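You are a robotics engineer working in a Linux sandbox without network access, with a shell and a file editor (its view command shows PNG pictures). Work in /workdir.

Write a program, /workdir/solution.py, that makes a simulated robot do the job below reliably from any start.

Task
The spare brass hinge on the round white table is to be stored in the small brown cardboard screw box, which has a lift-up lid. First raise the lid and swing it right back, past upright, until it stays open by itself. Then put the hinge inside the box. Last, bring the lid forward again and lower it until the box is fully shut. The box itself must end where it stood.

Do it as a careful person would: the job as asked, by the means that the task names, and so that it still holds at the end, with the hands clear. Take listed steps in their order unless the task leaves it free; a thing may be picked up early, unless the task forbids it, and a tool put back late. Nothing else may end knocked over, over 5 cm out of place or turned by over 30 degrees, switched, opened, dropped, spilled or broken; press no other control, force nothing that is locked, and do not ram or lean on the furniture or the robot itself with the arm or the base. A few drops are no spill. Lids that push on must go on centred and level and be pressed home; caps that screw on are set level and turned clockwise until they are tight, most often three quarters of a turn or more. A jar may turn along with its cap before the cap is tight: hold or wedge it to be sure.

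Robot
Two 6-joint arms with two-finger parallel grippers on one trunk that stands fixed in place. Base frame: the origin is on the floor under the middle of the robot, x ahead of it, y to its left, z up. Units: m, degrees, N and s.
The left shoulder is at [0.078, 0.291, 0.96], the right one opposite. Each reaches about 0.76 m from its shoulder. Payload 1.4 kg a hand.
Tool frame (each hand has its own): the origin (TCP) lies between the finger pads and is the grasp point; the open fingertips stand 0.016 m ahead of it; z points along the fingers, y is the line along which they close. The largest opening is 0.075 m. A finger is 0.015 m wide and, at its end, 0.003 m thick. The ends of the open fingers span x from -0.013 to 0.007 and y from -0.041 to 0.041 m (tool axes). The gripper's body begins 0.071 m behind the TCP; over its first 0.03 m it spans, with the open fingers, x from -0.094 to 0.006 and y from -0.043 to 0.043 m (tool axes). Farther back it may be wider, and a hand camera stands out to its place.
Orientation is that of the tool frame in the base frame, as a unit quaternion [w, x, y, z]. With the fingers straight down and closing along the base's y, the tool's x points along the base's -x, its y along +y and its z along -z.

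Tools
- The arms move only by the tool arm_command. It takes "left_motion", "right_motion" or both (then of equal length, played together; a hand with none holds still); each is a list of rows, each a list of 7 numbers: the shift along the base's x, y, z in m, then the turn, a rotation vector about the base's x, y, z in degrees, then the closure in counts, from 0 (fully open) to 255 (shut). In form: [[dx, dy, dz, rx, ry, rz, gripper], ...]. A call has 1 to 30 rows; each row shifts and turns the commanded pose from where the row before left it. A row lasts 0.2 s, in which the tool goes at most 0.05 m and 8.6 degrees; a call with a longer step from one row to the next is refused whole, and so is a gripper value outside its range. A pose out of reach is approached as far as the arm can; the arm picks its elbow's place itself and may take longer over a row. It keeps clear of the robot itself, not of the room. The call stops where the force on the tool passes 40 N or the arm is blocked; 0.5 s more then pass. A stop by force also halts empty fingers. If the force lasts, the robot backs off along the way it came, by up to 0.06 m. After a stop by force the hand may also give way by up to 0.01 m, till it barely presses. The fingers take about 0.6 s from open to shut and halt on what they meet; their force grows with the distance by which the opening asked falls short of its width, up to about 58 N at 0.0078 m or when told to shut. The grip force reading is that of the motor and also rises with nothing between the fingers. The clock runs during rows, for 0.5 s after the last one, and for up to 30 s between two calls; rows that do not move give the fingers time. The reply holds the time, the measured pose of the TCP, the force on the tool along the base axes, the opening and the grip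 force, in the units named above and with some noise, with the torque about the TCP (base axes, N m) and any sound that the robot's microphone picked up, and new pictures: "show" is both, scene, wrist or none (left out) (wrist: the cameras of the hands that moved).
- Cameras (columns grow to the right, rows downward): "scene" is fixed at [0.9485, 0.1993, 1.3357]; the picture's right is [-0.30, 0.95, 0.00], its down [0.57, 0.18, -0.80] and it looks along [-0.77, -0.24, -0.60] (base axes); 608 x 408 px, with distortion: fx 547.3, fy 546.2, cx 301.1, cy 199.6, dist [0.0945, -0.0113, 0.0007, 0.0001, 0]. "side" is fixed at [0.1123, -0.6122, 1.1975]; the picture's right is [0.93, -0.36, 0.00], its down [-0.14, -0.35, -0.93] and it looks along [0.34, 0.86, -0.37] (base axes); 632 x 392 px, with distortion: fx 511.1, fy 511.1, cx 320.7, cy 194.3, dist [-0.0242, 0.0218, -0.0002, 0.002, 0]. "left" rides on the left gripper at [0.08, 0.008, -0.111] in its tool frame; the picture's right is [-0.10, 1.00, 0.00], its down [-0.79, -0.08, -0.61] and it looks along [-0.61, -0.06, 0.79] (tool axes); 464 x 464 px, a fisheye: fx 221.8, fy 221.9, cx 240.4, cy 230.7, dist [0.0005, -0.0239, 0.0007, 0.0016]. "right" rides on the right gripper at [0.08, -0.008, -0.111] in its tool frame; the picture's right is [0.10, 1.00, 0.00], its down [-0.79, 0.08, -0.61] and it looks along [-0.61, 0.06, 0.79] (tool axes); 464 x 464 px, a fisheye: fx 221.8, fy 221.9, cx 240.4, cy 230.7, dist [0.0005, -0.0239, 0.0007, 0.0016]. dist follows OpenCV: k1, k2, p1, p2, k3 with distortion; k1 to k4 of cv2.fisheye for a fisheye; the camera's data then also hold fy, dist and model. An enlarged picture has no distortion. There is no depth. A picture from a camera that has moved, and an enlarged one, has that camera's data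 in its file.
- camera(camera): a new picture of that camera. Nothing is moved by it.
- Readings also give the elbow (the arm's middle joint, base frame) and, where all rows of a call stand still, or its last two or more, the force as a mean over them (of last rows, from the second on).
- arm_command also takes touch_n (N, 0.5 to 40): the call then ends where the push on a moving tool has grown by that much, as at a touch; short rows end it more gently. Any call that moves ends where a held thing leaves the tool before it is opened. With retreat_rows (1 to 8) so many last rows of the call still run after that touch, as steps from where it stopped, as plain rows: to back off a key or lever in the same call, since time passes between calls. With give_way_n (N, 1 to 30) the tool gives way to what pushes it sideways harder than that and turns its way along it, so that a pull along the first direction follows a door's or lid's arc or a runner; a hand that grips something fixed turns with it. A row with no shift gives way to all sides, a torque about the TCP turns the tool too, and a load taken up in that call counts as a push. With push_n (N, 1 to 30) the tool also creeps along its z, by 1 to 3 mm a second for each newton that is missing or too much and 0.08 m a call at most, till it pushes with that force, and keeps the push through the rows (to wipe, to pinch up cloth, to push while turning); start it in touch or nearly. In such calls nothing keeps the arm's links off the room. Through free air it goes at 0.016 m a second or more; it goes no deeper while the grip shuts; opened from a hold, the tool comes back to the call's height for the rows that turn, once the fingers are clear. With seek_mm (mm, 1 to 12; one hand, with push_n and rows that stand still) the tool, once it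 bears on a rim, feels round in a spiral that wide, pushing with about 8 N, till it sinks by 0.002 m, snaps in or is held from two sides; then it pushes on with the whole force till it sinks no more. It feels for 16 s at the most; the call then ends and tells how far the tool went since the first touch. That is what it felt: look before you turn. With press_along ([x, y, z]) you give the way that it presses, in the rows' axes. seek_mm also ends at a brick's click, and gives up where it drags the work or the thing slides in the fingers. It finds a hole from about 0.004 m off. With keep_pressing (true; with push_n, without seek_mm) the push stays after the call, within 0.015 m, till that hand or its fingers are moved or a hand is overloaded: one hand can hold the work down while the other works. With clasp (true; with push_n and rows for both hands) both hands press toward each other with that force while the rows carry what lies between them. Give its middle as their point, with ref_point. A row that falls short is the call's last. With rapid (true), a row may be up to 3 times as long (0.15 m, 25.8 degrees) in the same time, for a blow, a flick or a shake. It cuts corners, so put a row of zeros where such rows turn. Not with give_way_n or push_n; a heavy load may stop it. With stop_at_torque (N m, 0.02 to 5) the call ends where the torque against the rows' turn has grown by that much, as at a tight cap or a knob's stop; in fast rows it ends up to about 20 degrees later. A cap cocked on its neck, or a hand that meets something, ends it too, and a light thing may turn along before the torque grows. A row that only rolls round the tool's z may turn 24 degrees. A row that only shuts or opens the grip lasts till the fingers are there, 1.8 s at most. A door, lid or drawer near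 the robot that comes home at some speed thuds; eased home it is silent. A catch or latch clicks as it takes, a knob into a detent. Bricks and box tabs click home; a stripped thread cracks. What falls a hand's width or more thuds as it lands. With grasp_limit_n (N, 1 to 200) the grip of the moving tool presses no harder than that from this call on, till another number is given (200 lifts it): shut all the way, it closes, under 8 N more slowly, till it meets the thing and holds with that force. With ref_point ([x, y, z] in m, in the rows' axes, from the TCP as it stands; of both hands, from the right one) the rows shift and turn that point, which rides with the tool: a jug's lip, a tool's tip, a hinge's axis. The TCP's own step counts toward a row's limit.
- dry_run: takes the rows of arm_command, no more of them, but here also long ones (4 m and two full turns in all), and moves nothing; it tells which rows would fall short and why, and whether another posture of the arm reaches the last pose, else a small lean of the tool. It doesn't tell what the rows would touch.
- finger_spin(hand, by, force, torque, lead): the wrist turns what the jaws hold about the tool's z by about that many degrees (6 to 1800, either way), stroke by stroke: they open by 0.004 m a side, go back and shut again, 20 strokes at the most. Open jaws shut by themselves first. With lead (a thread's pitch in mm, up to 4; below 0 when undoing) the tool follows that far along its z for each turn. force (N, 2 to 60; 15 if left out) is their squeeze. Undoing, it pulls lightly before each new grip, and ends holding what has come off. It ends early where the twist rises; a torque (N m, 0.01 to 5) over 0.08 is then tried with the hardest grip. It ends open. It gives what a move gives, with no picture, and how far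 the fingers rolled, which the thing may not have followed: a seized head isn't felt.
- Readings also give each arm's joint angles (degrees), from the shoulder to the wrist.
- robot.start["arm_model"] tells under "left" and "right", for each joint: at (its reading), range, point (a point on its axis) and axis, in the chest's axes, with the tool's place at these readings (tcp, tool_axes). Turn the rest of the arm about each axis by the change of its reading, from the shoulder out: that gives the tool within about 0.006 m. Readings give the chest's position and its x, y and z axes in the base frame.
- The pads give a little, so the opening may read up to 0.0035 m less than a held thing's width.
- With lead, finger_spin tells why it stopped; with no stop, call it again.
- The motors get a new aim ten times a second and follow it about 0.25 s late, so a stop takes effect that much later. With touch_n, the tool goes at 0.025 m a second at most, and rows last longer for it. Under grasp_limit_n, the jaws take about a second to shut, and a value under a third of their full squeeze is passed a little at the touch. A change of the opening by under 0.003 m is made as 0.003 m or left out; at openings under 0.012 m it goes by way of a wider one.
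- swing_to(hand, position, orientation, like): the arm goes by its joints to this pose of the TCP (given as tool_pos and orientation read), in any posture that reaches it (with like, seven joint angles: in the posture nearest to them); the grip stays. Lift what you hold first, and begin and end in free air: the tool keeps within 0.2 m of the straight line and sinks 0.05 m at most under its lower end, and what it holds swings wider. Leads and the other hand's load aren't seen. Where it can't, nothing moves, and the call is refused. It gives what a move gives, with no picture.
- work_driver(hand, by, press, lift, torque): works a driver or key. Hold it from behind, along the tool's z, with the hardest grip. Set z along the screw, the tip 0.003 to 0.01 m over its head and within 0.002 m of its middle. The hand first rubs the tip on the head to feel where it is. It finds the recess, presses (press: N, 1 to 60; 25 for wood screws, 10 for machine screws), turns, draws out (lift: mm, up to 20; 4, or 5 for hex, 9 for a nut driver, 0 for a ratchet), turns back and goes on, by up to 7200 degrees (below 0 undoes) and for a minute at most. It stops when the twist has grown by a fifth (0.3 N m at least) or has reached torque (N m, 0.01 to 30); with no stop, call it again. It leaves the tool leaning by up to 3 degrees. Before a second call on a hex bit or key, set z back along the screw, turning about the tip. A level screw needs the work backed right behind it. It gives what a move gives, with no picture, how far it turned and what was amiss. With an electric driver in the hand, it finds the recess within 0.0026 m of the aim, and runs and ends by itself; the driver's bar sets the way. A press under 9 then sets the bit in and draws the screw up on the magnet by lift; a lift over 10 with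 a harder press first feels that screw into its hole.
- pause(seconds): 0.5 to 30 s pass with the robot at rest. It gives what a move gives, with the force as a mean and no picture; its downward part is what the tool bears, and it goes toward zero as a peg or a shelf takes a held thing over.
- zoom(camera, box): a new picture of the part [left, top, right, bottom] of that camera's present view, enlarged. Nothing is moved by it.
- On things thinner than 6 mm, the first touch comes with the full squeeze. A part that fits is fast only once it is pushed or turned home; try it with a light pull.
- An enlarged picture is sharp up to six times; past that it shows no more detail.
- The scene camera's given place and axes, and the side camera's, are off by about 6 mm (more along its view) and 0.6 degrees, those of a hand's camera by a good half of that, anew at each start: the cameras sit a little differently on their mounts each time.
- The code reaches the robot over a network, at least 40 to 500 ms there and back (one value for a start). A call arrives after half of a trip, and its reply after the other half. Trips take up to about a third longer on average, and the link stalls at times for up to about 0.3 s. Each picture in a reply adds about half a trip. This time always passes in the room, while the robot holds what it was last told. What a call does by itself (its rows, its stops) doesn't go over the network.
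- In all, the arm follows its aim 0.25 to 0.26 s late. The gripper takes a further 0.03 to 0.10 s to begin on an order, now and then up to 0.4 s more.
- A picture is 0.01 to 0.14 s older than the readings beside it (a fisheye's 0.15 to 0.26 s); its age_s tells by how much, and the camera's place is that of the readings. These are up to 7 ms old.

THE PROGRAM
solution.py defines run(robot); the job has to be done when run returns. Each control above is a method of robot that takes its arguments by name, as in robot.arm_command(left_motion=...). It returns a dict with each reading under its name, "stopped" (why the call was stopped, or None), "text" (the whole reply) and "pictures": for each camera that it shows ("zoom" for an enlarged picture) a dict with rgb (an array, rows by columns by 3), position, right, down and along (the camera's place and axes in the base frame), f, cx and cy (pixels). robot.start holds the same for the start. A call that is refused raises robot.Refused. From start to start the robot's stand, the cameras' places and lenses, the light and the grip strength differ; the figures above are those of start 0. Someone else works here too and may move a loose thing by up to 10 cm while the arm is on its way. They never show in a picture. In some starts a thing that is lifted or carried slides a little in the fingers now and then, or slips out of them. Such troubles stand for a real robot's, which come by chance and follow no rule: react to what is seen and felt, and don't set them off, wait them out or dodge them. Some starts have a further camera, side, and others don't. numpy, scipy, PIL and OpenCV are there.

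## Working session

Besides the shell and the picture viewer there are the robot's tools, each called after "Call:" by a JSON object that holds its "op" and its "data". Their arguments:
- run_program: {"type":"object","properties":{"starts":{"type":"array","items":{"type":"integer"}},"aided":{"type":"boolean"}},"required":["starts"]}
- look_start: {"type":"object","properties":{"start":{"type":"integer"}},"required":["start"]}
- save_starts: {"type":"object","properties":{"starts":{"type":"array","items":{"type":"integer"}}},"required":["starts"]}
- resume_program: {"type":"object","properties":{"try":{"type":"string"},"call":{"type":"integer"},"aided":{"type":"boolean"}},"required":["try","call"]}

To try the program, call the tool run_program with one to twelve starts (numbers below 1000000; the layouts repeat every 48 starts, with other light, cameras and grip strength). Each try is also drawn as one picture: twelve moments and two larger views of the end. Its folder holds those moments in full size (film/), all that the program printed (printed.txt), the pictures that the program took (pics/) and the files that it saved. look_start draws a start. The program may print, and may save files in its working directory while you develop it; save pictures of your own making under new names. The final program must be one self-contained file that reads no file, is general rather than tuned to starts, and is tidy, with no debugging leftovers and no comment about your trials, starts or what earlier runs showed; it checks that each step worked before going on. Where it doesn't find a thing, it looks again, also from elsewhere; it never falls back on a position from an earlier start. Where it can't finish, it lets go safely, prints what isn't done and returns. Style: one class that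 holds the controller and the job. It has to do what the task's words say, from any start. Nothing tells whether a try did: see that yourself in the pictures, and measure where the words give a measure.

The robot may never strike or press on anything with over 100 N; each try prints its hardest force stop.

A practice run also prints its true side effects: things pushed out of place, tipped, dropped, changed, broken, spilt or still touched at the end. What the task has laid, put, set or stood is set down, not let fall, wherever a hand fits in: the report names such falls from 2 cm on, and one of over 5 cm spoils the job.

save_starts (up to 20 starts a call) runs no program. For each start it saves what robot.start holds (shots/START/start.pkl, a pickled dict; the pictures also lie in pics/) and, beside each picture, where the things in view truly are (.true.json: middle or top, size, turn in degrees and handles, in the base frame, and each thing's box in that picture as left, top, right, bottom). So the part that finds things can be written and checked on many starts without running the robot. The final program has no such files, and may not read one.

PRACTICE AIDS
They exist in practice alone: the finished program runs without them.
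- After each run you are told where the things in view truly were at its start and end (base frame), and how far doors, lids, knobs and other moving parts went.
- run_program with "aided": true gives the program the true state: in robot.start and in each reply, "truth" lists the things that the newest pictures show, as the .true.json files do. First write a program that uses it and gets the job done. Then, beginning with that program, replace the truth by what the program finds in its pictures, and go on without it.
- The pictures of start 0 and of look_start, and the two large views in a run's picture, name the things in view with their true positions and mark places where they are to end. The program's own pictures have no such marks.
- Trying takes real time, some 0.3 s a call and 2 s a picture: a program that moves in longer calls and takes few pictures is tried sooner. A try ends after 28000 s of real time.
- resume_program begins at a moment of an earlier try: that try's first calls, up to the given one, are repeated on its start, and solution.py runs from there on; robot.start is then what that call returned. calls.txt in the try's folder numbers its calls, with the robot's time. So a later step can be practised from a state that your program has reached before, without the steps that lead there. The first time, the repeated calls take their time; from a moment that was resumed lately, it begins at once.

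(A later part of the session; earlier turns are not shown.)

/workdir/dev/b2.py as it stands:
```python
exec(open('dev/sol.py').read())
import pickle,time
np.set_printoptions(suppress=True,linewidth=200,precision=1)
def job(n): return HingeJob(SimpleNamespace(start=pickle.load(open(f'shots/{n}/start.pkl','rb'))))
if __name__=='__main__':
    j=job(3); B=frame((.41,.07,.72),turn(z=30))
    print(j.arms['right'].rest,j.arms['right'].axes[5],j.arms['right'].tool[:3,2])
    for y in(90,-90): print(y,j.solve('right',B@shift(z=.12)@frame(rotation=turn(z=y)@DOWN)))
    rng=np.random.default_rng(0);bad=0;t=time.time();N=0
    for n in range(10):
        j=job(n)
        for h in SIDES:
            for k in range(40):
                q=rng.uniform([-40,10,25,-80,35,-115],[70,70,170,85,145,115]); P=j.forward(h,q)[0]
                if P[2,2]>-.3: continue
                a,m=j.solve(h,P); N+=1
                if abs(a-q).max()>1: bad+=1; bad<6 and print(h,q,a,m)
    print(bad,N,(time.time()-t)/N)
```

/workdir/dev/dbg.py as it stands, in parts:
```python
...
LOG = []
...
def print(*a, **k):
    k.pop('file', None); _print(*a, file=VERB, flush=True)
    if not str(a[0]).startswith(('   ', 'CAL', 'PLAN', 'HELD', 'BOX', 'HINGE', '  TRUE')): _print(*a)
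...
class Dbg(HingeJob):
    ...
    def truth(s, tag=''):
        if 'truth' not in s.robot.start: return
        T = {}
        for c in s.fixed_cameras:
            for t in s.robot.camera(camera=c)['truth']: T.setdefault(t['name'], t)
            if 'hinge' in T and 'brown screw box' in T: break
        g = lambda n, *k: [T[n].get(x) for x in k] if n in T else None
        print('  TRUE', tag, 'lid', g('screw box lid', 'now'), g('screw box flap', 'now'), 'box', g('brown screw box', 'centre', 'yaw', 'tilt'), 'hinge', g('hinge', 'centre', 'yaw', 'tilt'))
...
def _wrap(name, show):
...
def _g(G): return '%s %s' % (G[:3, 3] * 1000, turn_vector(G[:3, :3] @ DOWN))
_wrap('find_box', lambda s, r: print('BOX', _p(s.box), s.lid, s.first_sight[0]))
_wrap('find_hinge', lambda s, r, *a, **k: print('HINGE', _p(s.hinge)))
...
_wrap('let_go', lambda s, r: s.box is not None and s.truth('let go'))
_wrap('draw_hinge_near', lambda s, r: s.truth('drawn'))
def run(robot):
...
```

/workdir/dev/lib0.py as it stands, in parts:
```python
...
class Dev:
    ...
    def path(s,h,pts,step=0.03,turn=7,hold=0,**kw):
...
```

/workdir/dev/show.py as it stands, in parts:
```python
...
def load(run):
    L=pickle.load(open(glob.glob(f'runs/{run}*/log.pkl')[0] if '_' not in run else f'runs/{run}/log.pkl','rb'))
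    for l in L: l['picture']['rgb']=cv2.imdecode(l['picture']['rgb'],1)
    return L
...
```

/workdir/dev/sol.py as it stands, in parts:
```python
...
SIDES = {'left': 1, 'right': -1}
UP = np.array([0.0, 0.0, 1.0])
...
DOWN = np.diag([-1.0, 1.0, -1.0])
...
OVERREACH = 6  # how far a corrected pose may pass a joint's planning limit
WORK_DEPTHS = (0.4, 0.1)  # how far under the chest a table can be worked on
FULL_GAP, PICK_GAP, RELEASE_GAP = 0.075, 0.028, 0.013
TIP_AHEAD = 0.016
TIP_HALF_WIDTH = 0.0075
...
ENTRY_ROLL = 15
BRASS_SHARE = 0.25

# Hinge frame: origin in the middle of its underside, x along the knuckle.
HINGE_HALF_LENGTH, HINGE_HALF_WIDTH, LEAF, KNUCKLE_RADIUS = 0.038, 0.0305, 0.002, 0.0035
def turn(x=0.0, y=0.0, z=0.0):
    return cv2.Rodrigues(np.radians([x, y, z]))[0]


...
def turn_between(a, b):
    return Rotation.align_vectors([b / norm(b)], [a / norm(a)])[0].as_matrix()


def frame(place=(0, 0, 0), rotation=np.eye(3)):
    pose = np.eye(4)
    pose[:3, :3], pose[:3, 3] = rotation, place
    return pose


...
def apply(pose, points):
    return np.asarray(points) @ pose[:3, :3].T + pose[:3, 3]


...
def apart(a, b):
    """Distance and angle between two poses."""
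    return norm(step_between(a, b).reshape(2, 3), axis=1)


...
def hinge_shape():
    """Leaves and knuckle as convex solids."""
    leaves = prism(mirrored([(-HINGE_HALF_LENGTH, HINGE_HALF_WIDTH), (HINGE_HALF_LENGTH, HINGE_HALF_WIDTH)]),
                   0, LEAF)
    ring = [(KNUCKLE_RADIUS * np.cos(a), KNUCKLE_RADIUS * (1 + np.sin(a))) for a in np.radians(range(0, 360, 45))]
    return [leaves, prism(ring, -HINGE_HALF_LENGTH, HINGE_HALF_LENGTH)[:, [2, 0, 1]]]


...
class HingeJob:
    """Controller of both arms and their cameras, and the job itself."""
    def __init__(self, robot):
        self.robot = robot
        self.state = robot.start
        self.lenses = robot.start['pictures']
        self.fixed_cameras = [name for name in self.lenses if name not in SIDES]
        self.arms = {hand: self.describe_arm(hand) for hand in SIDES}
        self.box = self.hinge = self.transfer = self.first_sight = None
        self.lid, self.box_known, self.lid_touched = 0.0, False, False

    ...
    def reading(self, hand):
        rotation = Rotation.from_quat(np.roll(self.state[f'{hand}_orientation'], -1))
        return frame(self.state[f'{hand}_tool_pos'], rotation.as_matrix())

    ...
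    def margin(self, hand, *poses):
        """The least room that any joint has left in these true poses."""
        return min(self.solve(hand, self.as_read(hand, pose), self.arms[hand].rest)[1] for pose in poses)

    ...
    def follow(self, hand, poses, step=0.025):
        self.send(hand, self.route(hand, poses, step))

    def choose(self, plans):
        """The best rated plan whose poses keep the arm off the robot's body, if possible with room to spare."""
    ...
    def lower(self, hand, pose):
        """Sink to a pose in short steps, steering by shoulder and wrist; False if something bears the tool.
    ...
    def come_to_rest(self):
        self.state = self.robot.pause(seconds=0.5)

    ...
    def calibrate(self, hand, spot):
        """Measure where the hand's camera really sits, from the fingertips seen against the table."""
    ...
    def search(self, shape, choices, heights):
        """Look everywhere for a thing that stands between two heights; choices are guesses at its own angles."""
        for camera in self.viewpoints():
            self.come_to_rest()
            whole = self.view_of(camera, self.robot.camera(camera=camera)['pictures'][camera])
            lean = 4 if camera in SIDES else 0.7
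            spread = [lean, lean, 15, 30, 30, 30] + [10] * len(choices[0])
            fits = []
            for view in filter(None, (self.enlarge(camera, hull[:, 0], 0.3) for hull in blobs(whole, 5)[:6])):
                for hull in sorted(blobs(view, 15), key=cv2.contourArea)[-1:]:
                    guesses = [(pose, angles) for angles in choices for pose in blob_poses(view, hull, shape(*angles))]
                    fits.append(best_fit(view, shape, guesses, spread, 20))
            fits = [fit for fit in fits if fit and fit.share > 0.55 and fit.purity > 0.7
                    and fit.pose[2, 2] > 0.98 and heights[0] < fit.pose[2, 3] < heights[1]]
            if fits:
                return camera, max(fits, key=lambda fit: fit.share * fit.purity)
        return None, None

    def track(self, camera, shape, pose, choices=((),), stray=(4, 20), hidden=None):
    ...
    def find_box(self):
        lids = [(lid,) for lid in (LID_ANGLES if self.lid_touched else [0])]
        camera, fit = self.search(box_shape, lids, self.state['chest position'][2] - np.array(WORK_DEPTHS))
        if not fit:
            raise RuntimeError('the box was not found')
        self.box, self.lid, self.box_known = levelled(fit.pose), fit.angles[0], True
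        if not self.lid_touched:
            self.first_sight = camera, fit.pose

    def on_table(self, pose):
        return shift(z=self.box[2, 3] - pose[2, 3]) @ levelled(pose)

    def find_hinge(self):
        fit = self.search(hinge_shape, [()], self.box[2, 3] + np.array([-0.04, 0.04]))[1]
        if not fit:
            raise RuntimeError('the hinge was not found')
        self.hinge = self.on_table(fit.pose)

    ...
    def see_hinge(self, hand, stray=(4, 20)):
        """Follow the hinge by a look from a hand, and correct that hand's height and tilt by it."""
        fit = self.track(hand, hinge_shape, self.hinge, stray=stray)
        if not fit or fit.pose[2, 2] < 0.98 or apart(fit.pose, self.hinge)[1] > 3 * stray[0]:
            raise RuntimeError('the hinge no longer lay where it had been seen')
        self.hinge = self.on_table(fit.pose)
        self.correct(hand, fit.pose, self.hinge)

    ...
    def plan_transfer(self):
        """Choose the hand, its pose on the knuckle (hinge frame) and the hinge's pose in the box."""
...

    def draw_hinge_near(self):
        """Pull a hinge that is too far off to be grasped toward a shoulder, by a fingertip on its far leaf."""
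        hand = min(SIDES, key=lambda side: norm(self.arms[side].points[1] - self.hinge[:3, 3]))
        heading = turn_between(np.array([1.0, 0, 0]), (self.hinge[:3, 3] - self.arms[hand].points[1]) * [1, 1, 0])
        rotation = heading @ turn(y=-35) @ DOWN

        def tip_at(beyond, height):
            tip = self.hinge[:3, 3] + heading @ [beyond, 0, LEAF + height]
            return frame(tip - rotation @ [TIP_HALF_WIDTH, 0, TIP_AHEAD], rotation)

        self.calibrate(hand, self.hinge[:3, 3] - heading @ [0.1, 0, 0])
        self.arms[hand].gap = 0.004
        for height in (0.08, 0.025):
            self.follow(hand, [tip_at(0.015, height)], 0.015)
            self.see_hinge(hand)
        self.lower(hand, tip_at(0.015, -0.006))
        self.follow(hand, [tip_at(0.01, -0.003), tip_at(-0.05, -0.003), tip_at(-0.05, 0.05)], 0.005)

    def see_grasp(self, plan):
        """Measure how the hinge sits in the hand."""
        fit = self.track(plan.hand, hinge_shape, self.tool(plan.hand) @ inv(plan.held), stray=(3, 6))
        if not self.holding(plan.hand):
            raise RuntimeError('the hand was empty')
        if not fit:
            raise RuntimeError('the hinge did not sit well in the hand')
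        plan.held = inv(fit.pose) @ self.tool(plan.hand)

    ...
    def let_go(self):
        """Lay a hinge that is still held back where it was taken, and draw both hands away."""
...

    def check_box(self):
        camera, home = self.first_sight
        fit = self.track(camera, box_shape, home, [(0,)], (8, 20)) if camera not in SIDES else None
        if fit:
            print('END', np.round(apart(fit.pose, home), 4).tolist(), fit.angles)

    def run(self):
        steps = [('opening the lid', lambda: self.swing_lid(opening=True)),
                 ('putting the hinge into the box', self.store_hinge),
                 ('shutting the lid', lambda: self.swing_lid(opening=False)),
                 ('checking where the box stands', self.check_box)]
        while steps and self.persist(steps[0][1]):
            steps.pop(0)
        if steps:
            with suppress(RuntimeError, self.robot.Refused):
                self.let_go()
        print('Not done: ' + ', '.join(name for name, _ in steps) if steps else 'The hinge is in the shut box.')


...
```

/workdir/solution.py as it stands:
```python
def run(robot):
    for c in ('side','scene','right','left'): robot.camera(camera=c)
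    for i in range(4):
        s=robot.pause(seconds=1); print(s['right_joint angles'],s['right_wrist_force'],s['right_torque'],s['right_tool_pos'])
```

```bash
cd /workdir; cat > dev/m20.py <<'E'
def MAIN(j):
    j.let_go(); j.find_box(); j.find_hinge()
    j.truth('before')
    j.draw_hinge_near()
    j.let_go()
E
cat dev/sol.py dev/dbg.py dev/m20.py > solution.py
```

```text
(no output)
```

Call:
{"op": "run_program", "data": {"starts": [0,8], "aided": true}}

```text
start 0: the program ran to its end; ended at 49 s after 46 calls; force stops 0; side effects: none; picture: runs/029_start0/film.png
truly, at the start (base frame, m): screw box lid middle [0.458, 0.069, 0.771], turned to -0.0 degrees (shut 0.0, open 150.0); hinge middle [0.52, -0.076, 0.723], turned 90.0 degrees; brown screw box middle [0.46, 0.07, 0.745], turned 120.0 degrees; screw box flap middle [0.496, 0.091, 0.77], turned to 4.0 degrees (shut 90.0, open 0.0)
truly, at the end (base frame, m): screw box lid middle [0.458, 0.069, 0.771], turned to -0.0 degrees (shut 0.0, open 150.0); hinge middle [0.494, -0.105, 0.723], turned 91.0 degrees; brown screw box middle [0.46, 0.07, 0.745], turned 120.0 degrees; corner block middle [0.13, -0.645, 0.822], turned 98.0 degrees; short rail middle [0.41, -0.65, 0.81], turned -179.0 degrees; long rail middle [0.565, -0.531, 0.83], turned 180.0 degrees; long rail middle [0.58, -0.528, 0.81], turned -180.0 degrees; screw box flap middle [0.496, 0.091, 0.77], turned to 4.0 degrees (shut 90.0, open 0.0); corner block middle [0.055, -0.65, 0.822], turned 85.0 degrees
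truly, parts that move: screw box lid turns from 0 (shut) to 150 (open) degrees: -0 at the start, -0 to -0 on the way, -0 at the end; screw box flap turns from 90 (shut) to 0 (open) degrees: 4 at the start, 4 to 4 on the way, 4 at the end

start 8: the program ran to its end; ended at 37 s after 27 calls; force stops 0; side effects: none; picture: runs/029_start8/film.png
truly, at the start (base frame, m): screw box lid middle [0.458, 0.069, 0.771], turned to -0.0 degrees (shut 0.0, open 150.0); hinge middle [0.52, -0.076, 0.723], turned 90.0 degrees; brown screw box middle [0.46, 0.07, 0.745], turned 120.0 degrees; screw box flap middle [0.496, 0.091, 0.77], turned to 4.0 degrees (shut 90.0, open 0.0)
truly, at the end (base frame, m): screw box lid middle [0.458, 0.069, 0.771], turned to -0.0 degrees (shut 0.0, open 150.0); hinge middle [0.58, -0.007, 0.723], turned 55.0 degrees; brown screw box middle [0.46, 0.07, 0.745], turned 120.0 degrees; screw box flap middle [0.496, 0.091, 0.77], turned to 4.0 degrees (shut 90.0, open 0.0); mud kitchen frame middle [0.776, 0.271, 0.72], turned 121.0 degrees; round garden table middle [0.715, 0.194, 0.36], turned 90.0 degrees; long rail middle [0.58, -0.528, 0.81], turned -180.0 degrees
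truly, parts that move: screw box lid turns from 0 (shut) to 150 (open) degrees: -0 at the start, -0 to -0 on the way, -0 at the end; screw box flap turns from 90 (shut) to 0 (open) degrees: 4 at the start, 4 to 4 on the way, 4 at the end
run
    try: MAIN(JOB)
         ~~~~^^^^^
  File "solution.py", line 982, in MAIN
    j.draw_hinge_near()
    ~~~~~~~~~~~~~~~~~^^
  File "solution.py", line 953, in g
    r = f(s, *a, **k); show(s, r, *a, **k); return r
  File "solution.py", line 770, in draw_hinge_near
    self.see_hinge(hand)
    ~~~~~~~~~~~~~~^^^^^^
  File "solution.py", line 657, in see_hinge
    raise RuntimeError('the hinge no longer lay where it had been seen')
RuntimeError: the hinge no longer lay where it had been seen
```

```bash
cd /workdir; cat runs/029_start0/verbose.txt | cut -c1-260; cat runs/029_start8/verbose.txt | cut -c1-200| head -30; cut -c1-150 runs/029_start8/calls.txt | tail -12
```

```text
   go l t=4 [277.9 351.3 999.9] err [-1.5  1.6 -1.1] [0.6 0.  0. ] lag [-0.2  0.5 -0.9  0.  -0.3 -0.2] Fz -1.4 gap 0.075
   go r t=6 [ 275.5 -347.1  999.9] err [ 0.6 -1.  -1.5] [-0.5  0.2 -0.2] lag [-0.3  0.4 -0.6 -0.1 -0.2 -0.6] Fz -1.5 gap 0.075
   fit#0 box n=86 share 0.59 purity 0.91 [-4.3]
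   fit#1 box n=153 share 0.93 purity 1.00 [0.6]
   fit#2 box n=30 share 0.18 purity 0.77 [-7.1]
   fit#3 box n=34 share 0.32 purity 1.00 [-1.9]
   fit#4 box n=42 share 0.30 purity 1.00 [0.]
BOX [0.47, 0.08, 0.717] yaw 29.8 0.5727792374844213 scene
   fit#5 hinge n=151 share 0.97 purity 0.97 []
   fit#6 hinge n=123 share 0.71 purity 0.92 []
   fit#7 hinge n=31 share 0.15 purity 0.72 []
   fit#8 hinge n=110 share 0.68 purity 0.98 []
   fit#9 hinge n=33 share 0.25 purity 0.89 []
HINGE [0.534, -0.078, 0.717] yaw -0.3
  TRUE before lid [-0.0] [4.0] box [[0.46, 0.07, 0.745], 120.0, 0] hinge [[0.52, -0.076, 0.723], 90.0, 0]
   go r t=14 [-172.2 -155.   150. ] err [ 1.2  1.  -0.7] [ 0.2 -0.1  0.1] lag [ 0.1  0.5 -0.2 -0.3 -0.1 -0.2] Fz 0.3 gap 0.075
CAL right [ 0.  -7.2  0.7]
   go r t=19 [ -11.  -170.1   99.4] err [-2.8 -1.8 -0.8] [-0.3  0.5 -0.1] lag [-0.   0.9 -0.  -0.6  0.  -0.1] Fz 1.8 gap 0.0036
   fit#10 hinge n=114 share 0.94 purity 0.94 []
   corr right [ 2.2  2.7 -7.6] [-1.7  1.4 -0. ] tot [ 0.6  3.4 -7.6] [-2.1  0.4 -0. ]
   go r t=22 [ -23.5 -168.9   44.4] err [-1.6 -0.4 -0.2] [ 0.   0.3 -0. ] lag [-0.1  0.8  0.4 -0.7 -0.3  0.3] Fz 1.3 gap 0.0036
   fit#11 hinge n=85 share 0.91 purity 0.91 []
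   corr right [ 0.6 -0.3 -0.8] [0.4 0.8 0. ] tot [ 1.2  3.5 -8.4] [-2.2  1.2  0. ]
   low 0.7,-0,27 -0.3,-0,24 -0.1,-0,21 -0.2,-0,17 -1.0,-0,13 -0.7,-0,10 0.4,-0,10 2.4,0,8 2.1,1,6 2.0,0,6 2.0,0,5 2.1,0,5 Fz 6.2
   go r t=40 [ -90.6 -162.6   69.4] err [-0.9 -0.   0.1] [-0.1  0.2  0.2] lag [ 0.1 -0.6 -0.4 -0.   0.3 -0. ] Fz -2.6 gap 0.0036
  TRUE drawn lid [-0.0] [4.0] box [[0.46, 0.07, 0.745], 120.0, 0] hinge [[0.494, -0.105, 0.723], 91.0, 0]
   go r t=44 [-122.5 -159.8  114.8] err [-1.3 -0.1  0. ] [-0.1  0.1 -0. ] lag [ 0.1 -0.5  0.3  0.2  0.2 -0. ] Fz -1.8 gap 0.0036
   go r t=45 [-123.8 -159.8  160. ] err [-0.4 -0.   0.8] [-0.  -0.1 -0.1] lag [ 0.1 -0.5 -0.6  0.4  0.1 -0.1] Fz -2.3 gap 0.0036
   go r t=48 [-380.8 -273.6  282.5] err [-1.2 -0.1 -0.5] [ 0.5  0.6 -0.1] lag [ 0.   0.2 -0.2 -0.2 -0.3 -0.1] Fz -2.5 gap 0.0036
  TRUE let go lid [-0.0] [4.0] box [[0.46, 0.07, 0.745], 120.0, 0] hinge [[0.494, -0.105, 0.723], 91.0, 0]
   go l t=4 [279.1 354.4 999.9] err [-1.1  0.7  0.4] [0.6 0.  0.1] lag [-0.3 -0.4  0.1  0.4 -0.9 -0.5] Fz 0.8 gap 0.075
   go r t=7 [ 274.9 -346.9  999.9] err [-1.4 -1.6 -0.5] [-0.3  0.2  0. ] lag [-0.   0.8 -0.7  0.3 -0.7 -0.1] Fz -1.5 gap 0.075
   fit#0 box n=73 share 0.58 purity 0.92 [-0.6]
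   fit#1 box n=66 share 0.62 purity 0.96 [-10.3]
   fit#2 box n=128 share 0.81 purity 0.99 [-0.4]
   fit#3 box n=77 share 0.34 purity 0.78 [6.7]
   fit#4 box n=59 share 0.46 purity 0.72 [2.8]
   fit#5 box n=30 share 0.21 purity 0.65 [6.4]
BOX [0.458, 0.069, 0.716] yaw 30.0 -0.4329286665624866 side
   fit#6 hinge n=98 share 0.73 purity 0.92 []
HINGE [0.523, -0.078, 0.716] yaw -0.5
  TRUE before lid [-0.0] [4.0] box [[0.46, 0.07, 0.745], 120.0, 0] hinge [[0.52, -0.076, 0.723], 90.0, 0]
   go r t=24 [-166.2 -147.1  150. ] err [-0.3  1.4 -1.6] [ 0.3 -0.1 -0. ] lag [ 0.1  0.7 -0.9  0.1  0.  -0.3] Fz -0.1 gap 0.075
CAL right [ 1.1  0.3 -0.7]
   go r t=30 [  -4.8 -161.3   99.4] err [-1.4 -1.7 -1.2] [-0.3  0.2 -0.1] lag [-0.1  0.7 -0.  -0.3  0.  -0.1] Fz 1.6 gap 0.0036
   fit#7 hinge n=103 share 1.00 purity 1.00 []
   corr right [  3.9   1.3 -11.7] [-0.9  2.6  0. ] tot [  2.7   3.1 -11.7] [-2.   1.8 -0. ]
   go r t=34 [  -4.6 -161.2   44.4] err [-0.5  1.7 -0.5] [-0.1 -0.1 -0.1] lag [-0.4  0.8  0.   0.1 -0.5 -0. ] Fz 2.1 gap 0.0036
   fit#8 hinge n=4 share 0.06 purity 0.33 []
   FAIL draw_hinge_near the hinge no longer lay where it had been seen
run
    try: MAIN(JOB)
         ~~~~^^^^^
  File "solution.py", line 982, in MAIN
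    j.draw_hinge_near()
    ~~~~~~~~~~~~~~~~~^^
  File "solution.py", line 953, in g
    r = f(s, *a, **k); show(s, r, *a, **k); return r
  File "solution.py", line 770, in draw_hinge_near
    self.see_hinge(hand)
16 19.3 s camera
17 20.0 s zoom
18 20.9 s camera
19 24.5 s arm_command
20 25.9 s pause
21 26.4 s zoom
22 30.2 s arm_command
23 31.7 s pause
24 32.1 s zoom
25 34.2 s arm_command
26 35.7 s pause
27 36.1 s zoom
```

View /workdir/runs/029_start0/film.png

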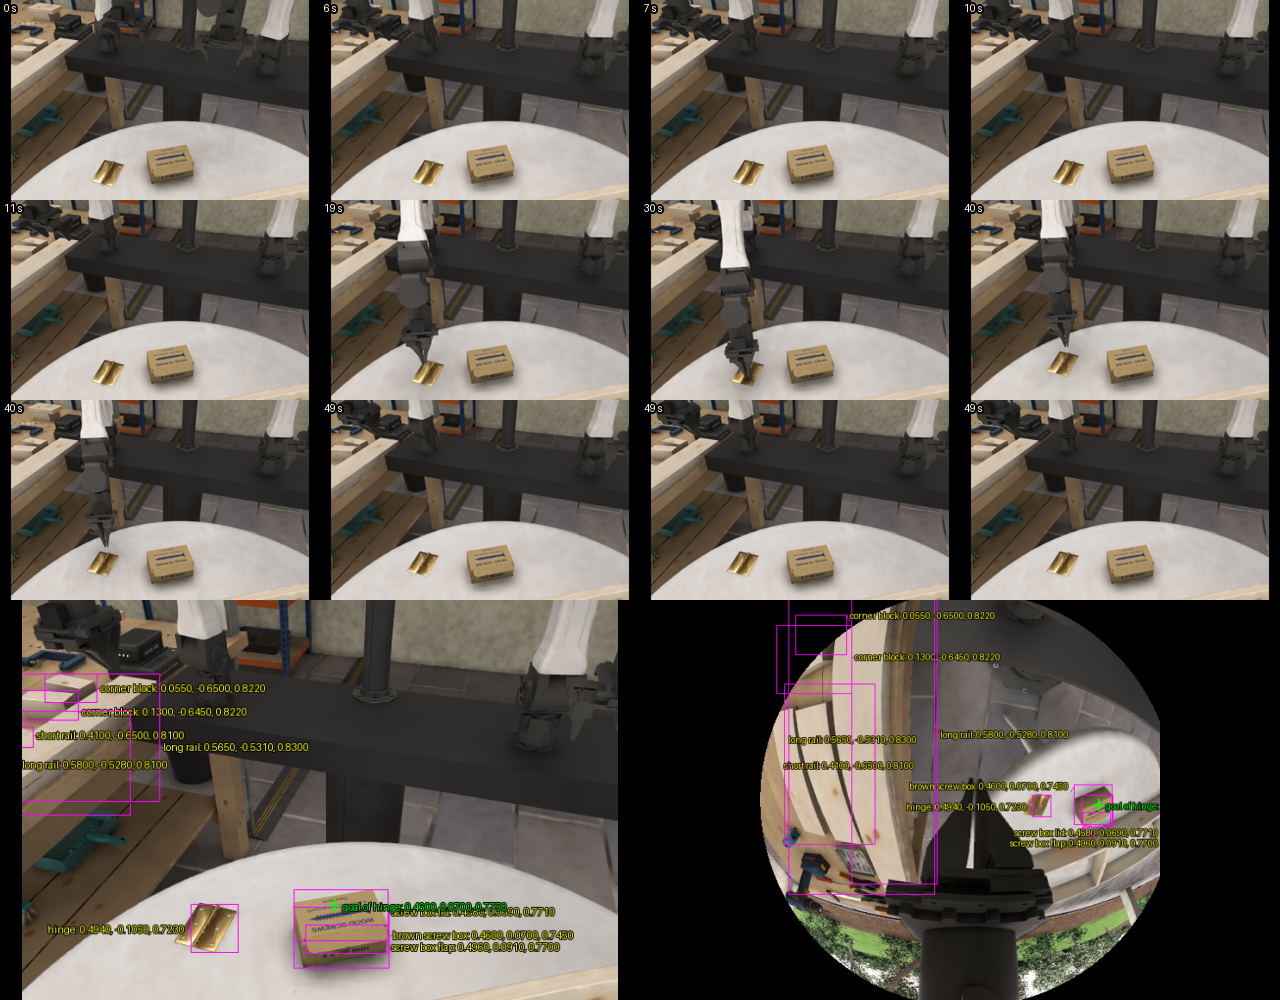

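```bash
cd /workdir; ls dev; grep -l "start.pkl" dev/m*.py; cat dev/m19.py dev/m18.py 2>/dev/null | head -60
```

```text
a1.py
a2.py
a3.py
a4.py
a5.py
a6.py
a7.py
a8.py
b1.py
b2.py
dbg.py
dev2.py
dev3.py
e1.py
e2.py
e3.py
e4.py
e5.py
fit0.py
lib0.py
m1.py
m2.py
m20.py
m3.py
m4.py
m5.py
mont.py
obs.pkl
r1.py
r2.py
r3.py
replay.py
show.py
snaps.py
sol.py
tab.py
z1.py
z2.py
```

```bash
cd /workdir; cat > dev/res.py <<'E'
def run(robot):
    global JOB
    class Proxy:
        start = dict(pickle.load(open('/workdir/shots/%d/start.pkl' % START, 'rb')), truth=[])
        def __getattr__(s, k): return getattr(robot, k)
    JOB = Dbg(Proxy())
    JOB.come_to_rest()
    for h in SIDES: JOB.arms[h].aim = JOB.reading(h)
    try: MAIN(JOB)
    except Exception: print(traceback.format_exc()[-500:])
    pickle.dump(LOG, open('log.pkl', 'wb'))
E
(cat dev/sol.py dev/dbg.py dev/res.py; echo "START = 8") > solution.py
```

```text
(no output)
```

Call:
{"op": "resume_program", "data": {"try": "029_start8", "call": 27, "aided": true}}

```text
start 8: the program ran to its end; ended at 254 s after 130 calls; force stops 0; side effects: none; picture: runs/030_start8/film.png
truly, at the start (base frame, m): screw box lid middle [0.458, 0.069, 0.771], turned to -0.0 degrees (shut 0.0, open 150.0); hinge middle [0.52, -0.076, 0.723], turned 90.0 degrees; brown screw box middle [0.46, 0.07, 0.745], turned 120.0 degrees; screw box flap middle [0.496, 0.091, 0.77], turned to 4.0 degrees (shut 90.0, open 0.0)
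truly, at the end (base frame, m): screw box lid middle [0.458, 0.064, 0.771], turned to -0.0 degrees (shut 0.0, open 150.0); hinge middle [0.471, 0.072, 0.735], turned 31.0 degrees; brown screw box middle [0.46, 0.065, 0.745], turned 121.0 degrees; corner block middle [0.13, -0.645, 0.822], turned 98.0 degrees; short rail middle [0.41, -0.65, 0.81], turned -179.0 degrees; long rail middle [0.565, -0.531, 0.83], turned 180.0 degrees; long rail middle [0.58, -0.528, 0.81], turned -180.0 degrees; corner block middle [0.055, -0.65, 0.822], turned 85.0 degrees; screw box flap middle [0.495, 0.086, 0.771], turned to 1.4 degrees (shut 90.0, open 0.0)
truly, parts that move: screw box lid turns from 0 (shut) to 150 (open) degrees: -0 at the start, -0 to 147.9 on the way, -0 at the end; screw box flap turns from 90 (shut) to 0 (open) degrees: 4 at the start, 0.7 to 4 on the way, 1.4 at the end
STROKE left (70, 68) 18
LID 147.7
STROKE left (70, 62) 15
LID -0.3
END [0.0054, 1.3197] [0.1]
The hinge is in the shut box.
```

```bash
cd /workdir; grep -v "fit#" runs/030_start8/verbose.txt | cut -c1-220 | sed -n 18,80p
```

```text
  TRUE  lid [147.8] [0.8] box [[0.459, 0.069, 0.745], 121.0, 0] hinge [[0.58, -0.007, 0.723], 55.0, 0]
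   go l t=100 [-12.  336.4 283.7] err [-0.3 -1.5 -1.2] [-0.5  0.8 -0.3] lag [-0.   0.2 -0.3  0.1  1.   0.2] Fz -2.3 gap 0.075
  TRUE let go lid [147.8] [0.8] box [[0.459, 0.069, 0.745], 121.0, 0] hinge [[0.58, -0.007, 0.723], 55.0, 0]
HINGE [0.574, -0.011, 0.716] yaw 144.8
   dry 1 ['every row is in reach']
PLAN ('left', '[ 3.7 -0.  18.4] [ 46.6  -0.  173.9]', array([-11.8, -11.8,  89.4]), 20)
CAL left [ 0.6 -2.8  2.2]
   go l t=109 [ -4.8   3.7 137.7] err [-2.4  1.2  1.2] [ 0.1  0.8 -0.8] lag [ 0.4  1.1 -0.4 -1.2  0.8  0.2] Fz 1.0 gap 0.075
   corr left [-1.5 11.3  1.2] [ 1.6 -2.5  0.3] tot [ 0.2  8.5 -8.1] [ 3.5  0.9 -0.1]
   BRASS False
   keep#11
   go l t=115 [  58.8 -124.3  118.4] err [-0.5  0.9  0.8] [-0.6  0.4 -0.7] lag [ 0.1  1.7 -2.3  1.5  0.7  0.7] Fz -0.3 gap 0.0277
   corr left [-0.1  3.3 -6.7] [-1.7 -0.   0. ] tot [ -1.5  11.3 -14.8] [ 2.1  0.1 -0.1]
   go l t=120 [  56.7 -126.4   68.4] err [-0.1 -0.1  4.1] [-0.8  0.3 -0.5] lag [ 0.4  1.9 -2.1  0.7  1.2  0.5] Fz 1.6 gap 0.0277
   corr left [ 0.3 -1.3  1.6] [1.  0.2 0. ] tot [ -0.6  10.3 -13.2] [ 2.8  0.8 -0.1]
   go l t=124 [  53.3 -127.7   38.4] err [ 0.7 -1.2  3. ] [-0.4  0.4 -0.6] lag [ 0.4  0.6  1.3 -0.9  1.2  0.7] Fz 0.7 gap 0.0277
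   corr left [0.3 0.  0.7] [-0.   0.5 -0. ] tot [ -0.3  10.5 -12.5] [ 2.6  1.2 -0.1]
   low -0.9,2,21 0.1,0,21 0.4,0,19 1.0,-1,18 0.7,-1,16 -0.8,0,12 -1.2,1,8 -0.4,0,8 0.3,-1,7 0.4,-1,7 Fz 3.9
   go l t=144 [  52.3 -127.1   58.4] err [ -4.1   7.  -11.8] [ 1.6  1.6 -0.4] lag [ 0.4 -1.5 -0.1 -0.6  1.2  0.5] Fz -2.4 gap 0.0053
HELD [ 1.1 -0.6 21.9] [ -44.6    3.9 -174. ] 0.0053
  TRUE picked lid [147.8] [0.8] box [[0.459, 0.069, 0.745], 121.0, 0] hinge [[0.57, -0.002, 0.748], 55.0, 1]
   go l t=149 [  -5.1 -118.9  109.2] err [-1.4  3.  -8.2] [ 1.1  1.2 -0.5] lag [ 0.5 -1.7  1.  -1.3  1.4  0.1] Fz -1.5 gap 0.0053
HELD [ 1.6 -0.8 22.6] [ -44.9    2.9 -173.9] 0.0053
   go l t=155 [ -2.1   1.6 109.9] err [-2.4  4.4 -4.4] [ 1.1  1.6 -0.3] lag [ 0.2 -1.1  0.8 -1.9  0.9 -0. ] Fz -2.7 gap 0.0053
   corr left [-1.4 -0.8 -1.3] [ 0.2  0.5 -0.5] tot [-0.7  7.1 -9.4] [ 3.4  1.4 -0.6]
   go l t=159 [-2.1  1.6 91.9] err [-3.1  2.6 -2.7] [ 0.7  1.4 -0.7] lag [ 0.5  0.5  0.7 -1.6  1.6  0.6] Fz 1.4 gap 0.0053
   corr left [ 0.7 -0.1  1.4] [ 0.  -0.1  0.2] tot [ 0.   7.3 -8. ] [ 3.4  1.4 -0.4]
   low -1.5,1,15 -1.1,2,10 -1.6,3,5 0.3,-1,6 0.7,-2,4 -1.1,0,-1 Fz 1.1
   low 3.5,-0,15 1.9,-0,15 0.9,0,12 0.7,1,9 -0.7,0,5 -0.6,1,2 -0.9,1,-1 Fz 1.0
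   low -1.4,-1,15 -0.5,-1,13 -0.4,-0,10 -0.8,-0,6 -0.5,0,3 -0.6,1,-0 Fz 0.5
   go l t=192 [-13.7  26.   90.5] err [-0.8  1.7 -1.8] [ 0.3  0.9 -0.5] lag [ 0.1 -0.9  0.6 -0.4  0.7  0.2] Fz -1.4 gap 0.0134
   go l t=194 [-14.5  27.7 160. ] err [ 0.   0.2 -1. ] [ 0.1  0.2 -0.4] lag [ 0.3 -0.9 -0.3  0.2  0.7  0.6] Fz -2.6 gap 0.0134
  TRUE put lid [147.9] [0.8] box [[0.458, 0.068, 0.745], 120.0, 0] hinge [[0.47, 0.075, 0.735], 30.0, 0]
   go l t=196 [ -4.8   3.7 137.7] err [0.7 0.8 0.1] [-0.1  0.7 -0.9] lag [ 0.8  0.7  0.6 -0.8  1.7  1.1] Fz 1.4 gap 0.0134
   corr left [0.1 0.8 0.3] [-0.2 -0.9  1.2] tot [-0.3  8.1 -7.7] [3.7 0.5 0.8]
   BRASS True
   keep#20
   go l t=204 [-17.1  32.9 183.7] err [1.5 0.1 0.1] [ 0.1  0.3 -0.2] lag [ 0.2 -1.   0.9 -0.1  0.5  0.2] Fz -0.8 gap 0.0134
   go l t=207 [-12.  336.4 283.7] err [0.6 0.6 1. ] [-0.4  0.7 -0.3] lag [ 0.3  0.1  0.3 -0.4  0.3  0.6] Fz -3.8 gap 0.0134
  TRUE let go lid [147.9] [0.8] box [[0.458, 0.068, 0.745], 120.0, 0] hinge [[0.47, 0.075, 0.735], 30.0, 0]
   dry 2 ["left hand would fall short: row 15 (row 15: the arm would meet the robot's body; short by 0.023 m and 0.0 degr", 'every row is in reach']
STROKE left (70, 62) 15
CAL left [ 0.6 -2.8  2.2]
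   go l t=215 [-96.  108.5 129.1] err [-3.   0.3 -0.2] [-0.4  0.1  0.2] lag [-0.2  0.2 -0.5  1.9 -0.5 -0.6] Fz 2.4 gap 0.075
   corr left [ 0.9 -6.6 -3.4] [-0.9  2.  -0.3] tot [  3.8   2.8 -11.1] [1.9 1.8 0.5]
   go l t=220 [-96.   78.5  99.1] err [-0.3 -1.2  0. ] [-0.9  0.1 -0. ] lag [ 0.2 -0.6 -0.5  2.   0.7 -0.5] Fz 4.9 gap 0.075
   corr left [ 0.3 -1.2  1.5] [0.6 0.6 0.9] tot [ 4.6  2.  -9.6] [2.1 2.7 1.4]
   go l t=223 [-96.   63.5  99.1] err [-0.4 -2.1 -1.2] [-0.6 -0.3 -0.1] lag [-0.1 -0.5 -0.3  2.2  0.2 -0.6] Fz 2.3 gap 0.075
   go l t=225 [-96.   38.5  99.1] err [ 1.2 -2.6  2.6] [-1.  -0.7  0.2] lag [ 0.  -0.3 -0.5  2.3  0.  -0.2] Fz 1.8 gap 0.075
   go l t=236 [11.3 43.5 90.2] err [-0.  -2.8  7.8] [-2.  -1.  -0.7] lag [-0.3  0.5 -0.3  2.4  0.7 -1.3] Fz 4.3 gap 0.075
   go l t=239 [  8.7 103.5 108.8] err [-0.9 -0.8  0.6] [-0.3 -0.3  0.2] lag [-0.4 -0.9  0.   1.9 -0.7 -0.9] Fz -2.5 gap 0.075
   go l t=241 [ -2.7 114.2 160.7] err [-0.4 -1.1  1.7] [-0.6 -0.4  0.3] lag [-0.4 -0.8 -0.1  2.6 -0.5 -1.3] Fz -1.9 gap 0.075
   corr left [ 2.9 -0.1  0.3] [-0.9  0.7 -2. ] tot [ 7.2  3.4 -9.3] [ 1.1  2.8 -0.7]
LID -0.3
  TRUE  lid [-0.0] [1.4] box [[0.46, 0.065, 0.745], 121.0, 0] hinge [[0.471, 0.072, 0.735], 31.0, 0]
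   go l t=251 [-12.  336.4 283.7] err [-1.  -2.1  1.2] [-0.7  0.8 -0.1] lag [ 0.1  0.2  0.2 -0.4  1.2 -0.1] Fz -2.7 gap 0.075
  TRUE let go lid [-0.0] [1.4] box [[0.46, 0.065, 0.745], 121.0, 0] hinge [[0.471, 0.072, 0.735], 31.0, 0]
END [0.0054, 1.3197] [0.1]
The hinge is in the shut box.
```

```bash
cd /workdir; python - <<'E'
s=open('dev/sol.py').read()
def rep(a,b):
    global s
    assert s.count(a)==1,(s.count(a),a)
    s=s.replace(a,b)
rep("self.box = self.hinge = self.transfer = self.first_sight = None","self.box = self.home = self.hinge = self.transfer = None")
rep("""                return camera, max(fits, key=lambda fit: fit.share * fit.purity)
        return None, None
""","""                return max(fits, key=lambda fit: fit.share * fit.purity)
        return None
""")
rep("camera, fit = self.search(box_shape, lids,","fit = self.search(box_shape, lids,")
rep("self.first_sight = camera, fit.pose","self.home = self.box")
rep("self.box[2, 3] + np.array([-0.04, 0.04]))[1]","self.box[2, 3] + TABLE_DOUBT)")
rep("WORK_DEPTHS = (0.4, 0.1)  # how far under the chest a table can be worked on\n","WORK_DEPTHS = np.array([0.4, 0.1])  # how far under the chest a table can be worked on\nTABLE_DOUBT = np.array([-0.04, 0.04])  # how far cameras may disagree on the table's height\n")
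rep("np.array(WORK_DEPTHS)","WORK_DEPTHS")
rep("BRASS_SHARE = 0.25\n","BRASS_SHARE = 0.25\nBOX_STRAY = 0.02\n")
a=s.index("    def check_box(self):"); b=s.index("    def run(self):")
s=s[:a]+'''    def check_box(self):
        fit = self.search(box_shape, [(0,)], self.home[2, 3] + TABLE_DOUBT)
        if not fit or apart(self.on_table(fit.pose), self.home)[0] > BOX_STRAY:
            raise RuntimeError('the shut box was not seen where it had stood')

'''+s[b:]
rep("('checking where the box stands', self.check_box)","('leaving the box where it stood', self.check_box)")
a=s.index("    def draw_hinge_near(self):"); b=s.index("    def see_grasp(self, plan):")
s=s[:a]+'''    def plan_pull(self, hand):
        """Poses in which a leaning fingertip comes down on the hinge and draws it toward the shoulder."""
        heading = turn_between(np.array([1.0, 0, 0]), (self.hinge[:3, 3] - self.arms[hand].points[1]) * [1, 1, 0])
        rotation = heading @ turn(y=-35) @ DOWN
        touch = self.hinge[:3, 3] + LEAF * UP - rotation @ [TIP_HALF_WIDTH, 0, TIP_AHEAD]
        poses = [frame(touch + heading @ [beyond, 0, height], rotation) for beyond, height in (
            (0.015, 0.08), (0.015, 0.025), (0.015, -0.006), (0.01, -0.003), (-0.05, -0.003), (-0.05, 0.05))]
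        return SimpleNamespace(hand=hand, poses=poses, room=self.margin(hand, *poses),
                               rating=min(map(self.clearance, poses)))

    def draw_hinge_near(self):
        """Pull in a hinge that is too far off to be grasped."""
        plan = self.choose(map(self.plan_pull, SIDES))
        if plan is None or plan.rating < 0.005:
            raise RuntimeError('the hinge was out of reach')
        hand = plan.hand
        self.calibrate(hand, plan.poses[-1][:3, 3] - [0, 0, 0.07])
        self.arms[hand].gap = 0.004
        for stage in (0, 1):
            self.follow(hand, [self.plan_pull(hand).poses[stage]], 0.015)
            self.see_hinge(hand)
        poses = self.plan_pull(hand).poses
        self.lower(hand, poses[2])
        self.follow(hand, poses[3:], 0.005)

'''+s[b:]
open('dev/sol.py','w').write(s)
d=open('dev/dbg.py').read()
d=d.replace(", s.lid, s.first_sight[0]))",", s.lid))")
d=d.replace("_wrap('draw_hinge_near'","_wrap('check_box', lambda s, r: print('BOX ok'))\n_wrap('draw_hinge_near'")
open('dev/dbg.py','w').write(d)
E
cat > dev/r4.py <<'E'
import sys;sys.path.insert(0,'dev')
from b2 import *
HingeJob.choose=lambda s,plans: max((p for p in plans if p.room>0),key=lambda p:p.rating,default=None)
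rng=np.random.default_rng(2)
for n,(b,f,h) in [(0,((.46,.07),30,(.52,-.076))),(3,((.41,.07),30,(.47,-.09)))]:
    j=job(n); j.box=frame((*b,.72),turn(z=f)); out=[]; N=0
    for k in range(120):
        a=rng.uniform(-1.2,1.6); r=rng.uniform(.06,.11); p=np.array(h)+r*np.array([np.cos(a),np.sin(a)])
        j.hinge=frame((*p,.72),turn(z=rng.uniform(0,180)))
        x,y,_=apply(inv(j.box)@j.hinge,hinge_shape()[0]).T
        if ((abs(y)<.07)&(x<.07)).any(): continue
        N+=1
        if j.plan_transfer() is None:
            Q=[j.plan_pull(h_) for h_ in SIDES]
            out.append('(%.2f %.2f) '%tuple(p)+' '.join('%s%d/%d'%(q.hand[0],q.room,q.rating*1000) for q in Q))
    print(n,N,len(out),'; '.join(out))
E
python dev/r4.py
```

```text
0 102 38 (0.61 -0.07) l-90/-8 r15/86; (0.61 -0.02) l-90/-7 r-13/44; (0.62 -0.05) l-90/-7 r-1/74; (0.62 -0.11) l-90/2 r18/114; (0.60 -0.14) l-90/17 r33/127; (0.61 -0.05) l-90/-7 r13/69; (0.62 -0.07) l-90/-7 r5/90; (0.62 -0.07) l-90/-7 r3/86; (0.63 -0.09) l-90/-7 r8/103; (0.57 -0.12) l-90/-13 r44/101; (0.59 -0.03) l-90/-10 r15/47; (0.58 -0.01) l13/-15 r18/21; (0.63 -0.05) l-90/-7 r-7/76; (0.58 -0.04) l-90/-17 r23/48; (0.61 -0.04) l-90/-7 r3/60; (0.58 -0.13) l-90/-1 r40/112; (0.57 -0.17) l-90/27 r49/135; (0.56 -0.14) l-90/-7 r50/107; (0.63 -0.08) l-90/-7 r5/99; (0.61 -0.04) l-90/-7 r7/61; (0.61 -0.07) l-90/-8 r15/78; (0.60 -0.01) l-9/-10 r0/29; (0.58 -0.13) l-90/-2 r44/111; (0.59 -0.08) l-90/-19 r27/80; (0.58 -0.02) l-4/-12 r17/36; (0.59 0.00) l8/-10 r5/20; (0.59 0.00) l5/-10 r3/21; (0.58 -0.13) l-90/0 r43/112; (0.61 -0.01) l-90/-7 r-5/37; (0.59 -0.08) l-90/-20 r27/80; (0.60 -0.08) l-90/-15 r22/82; (0.60 -0.09) l-90/-10 r27/89; (0.61 -0.03) l-90/-7 r-7/51; (0.61 -0.06) l-90/-7 r12/77; (0.60 -0.10) l-90/-7 r30/100; (0.61 -0.04) l-90/-7 r10/62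; (0.62 -0.09) l-90/-7 r13/104; (0.59 -0.10) l-90/-7 r32/98
3 109 6 (0.56 -0.12) l-90/6 r49/122; (0.57 -0.11) l-90/0 r43/116; (0.54 -0.07) l9/-18 r50/77; (0.54 -0.08) l3/-16 r49/82; (0.57 -0.04) l2/-7 r32/68; (0.56 -0.06) l-4/-7 r39/79
```

```bash
cd /workdir; sed -i 's/            (0.015, 0.08), (0.015, 0.025), (0.015, -0.006)/            (0.015, 0.06), (0.015, 0.025), (0.015, -0.006)/' dev/sol.py
cat > dev/m21.py <<'E'
def MAIN(j):
    pt, lo = j.plan_transfer, j.lower
    n = dict(plan=0, low=0)
    def plan():
        n['plan'] += 1
        return None if n['plan'] == 1 and j.box[0, 3] > 0.39 and j.box[1, 3] > 0 else pt()
    def lower(hand, pose):
        r = lo(hand, pose)
        if 'put_hinge' in j.stack:
            n['low'] += 1
            if n['low'] == 1: return False
        return r
    j.plan_transfer, j.lower = plan, lower
    j.run()
E
cat dev/sol.py dev/dbg.py dev/m21.py > solution.py
```

```text
(no output)
```

Call:
{"op": "run_program", "data": {"starts": [12,17], "aided": true}}

```text
start 12: the program ran to its end; ended at 393 s after 305 calls; force stops 0; side effects: none; picture: runs/031_start12/film.png
truly, at the start (base frame, m): screw box lid middle [0.458, 0.069, 0.771], turned to -0.0 degrees (shut 0.0, open 150.0); hinge middle [0.52, -0.076, 0.723], turned 90.0 degrees; brown screw box middle [0.46, 0.07, 0.745], turned 120.0 degrees; screw box flap middle [0.496, 0.091, 0.77], turned to 4.0 degrees (shut 90.0, open 0.0)
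truly, at the end (base frame, m): screw box lid middle [0.405, 0.037, 0.788], turned to 148.4 degrees (shut 0.0, open 150.0); hinge middle [0.455, 0.068, 0.733], turned -149.0 degrees; brown screw box middle [0.459, 0.07, 0.745], turned 121.0 degrees; corner block middle [0.13, -0.645, 0.822], turned 98.0 degrees; short rail middle [0.41, -0.65, 0.81], turned -179.0 degrees; long rail middle [0.565, -0.531, 0.83], turned 180.0 degrees; screw box flap middle [0.373, 0.018, 0.811], turned to 0.5 degrees (shut 90.0, open 0.0); corner block middle [0.055, -0.65, 0.822], turned 85.0 degrees; wood screw middle [0.43, 0.092, 0.727], turned -69.0 degrees; long rail middle [0.58, -0.528, 0.81], turned -180.0 degrees; wood screw middle [0.422, 0.082, 0.727], turned -59.0 degrees; wood screw middle [0.455, 0.108, 0.727], turned 126.0 degrees
truly, parts that move: screw box lid turns from 0 (shut) to 150 (open) degrees: -0 at the start, -0 to 148.4 on the way, 148.4 at the end; screw box flap turns from 90 (shut) to 0 (open) degrees: 4 at the start, 0.3 to 4 on the way, 0.5 at the end
STROKE left (70, 68) 20
LID 148.1
Setback: the hinge no longer lay where it had been seen.
Setback: the hinge caught on the box's rim.
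Setback: the right arm stopped: stopped in row 10 (right hand): the held thing left the tool; the commanded pose is now the measured one.
Setback: the hinge caught on the box's rim.
Setback: the right arm stopped: stopped in row 6 (right hand): the held thing left the tool; the commanded pose is now the measured one.
Setback: the right arm stopped: stopped in row 12 (right hand): the held thing left the tool; the commanded pose is now the measured one.
Not done: putting the hinge into the box, shutting the lid, leaving the box where it stood

start 17: the program ran to its end; ended at 357 s after 257 calls; force stops 0; side effects: none; picture: runs/031_start17/film.png
truly, at the start (base frame, m): screw box lid middle [0.372, -0.204, 0.771], turned to -0.0 degrees (shut 0.0, open 150.0); hinge middle [0.314, -0.351, 0.723], turned 45.0 degrees; brown screw box middle [0.375, -0.205, 0.745], turned 75.0 degrees; screw box flap middle [0.415, -0.216, 0.77], turned to 4.0 degrees (shut 90.0, open 0.0)
truly, at the end (base frame, m): screw box lid middle [0.369, -0.204, 0.771], turned to -0.0 degrees (shut 0.0, open 150.0); hinge middle [0.359, -0.202, 0.735], turned 164.0 degrees; brown screw box middle [0.372, -0.205, 0.745], turned 74.0 degrees; screw box flap middle [0.411, -0.216, 0.771], turned to 1.4 degrees (shut 90.0, open 0.0)
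truly, parts that move: screw box lid turns from 0 (shut) to 150 (open) degrees: -0 at the start, -0 to 148.5 on the way, -0 at the end; screw box flap turns from 90 (shut) to 0 (open) degrees: 4 at the start, 0.1 to 4 on the way, 1.4 at the end
STROKE right (70, 68) 18
Setback: the box was not seen where it was expected.
STROKE right (70, 68) 18
LID 148.6
Setback: the hinge caught on the box's rim.
Setback: the right arm stopped: stopped in row 5 (right hand): the held thing left the tool; the commanded pose is now the measured one.
STROKE left (70, 68) 26
LID -0.2
The hinge is in the shut box.
```

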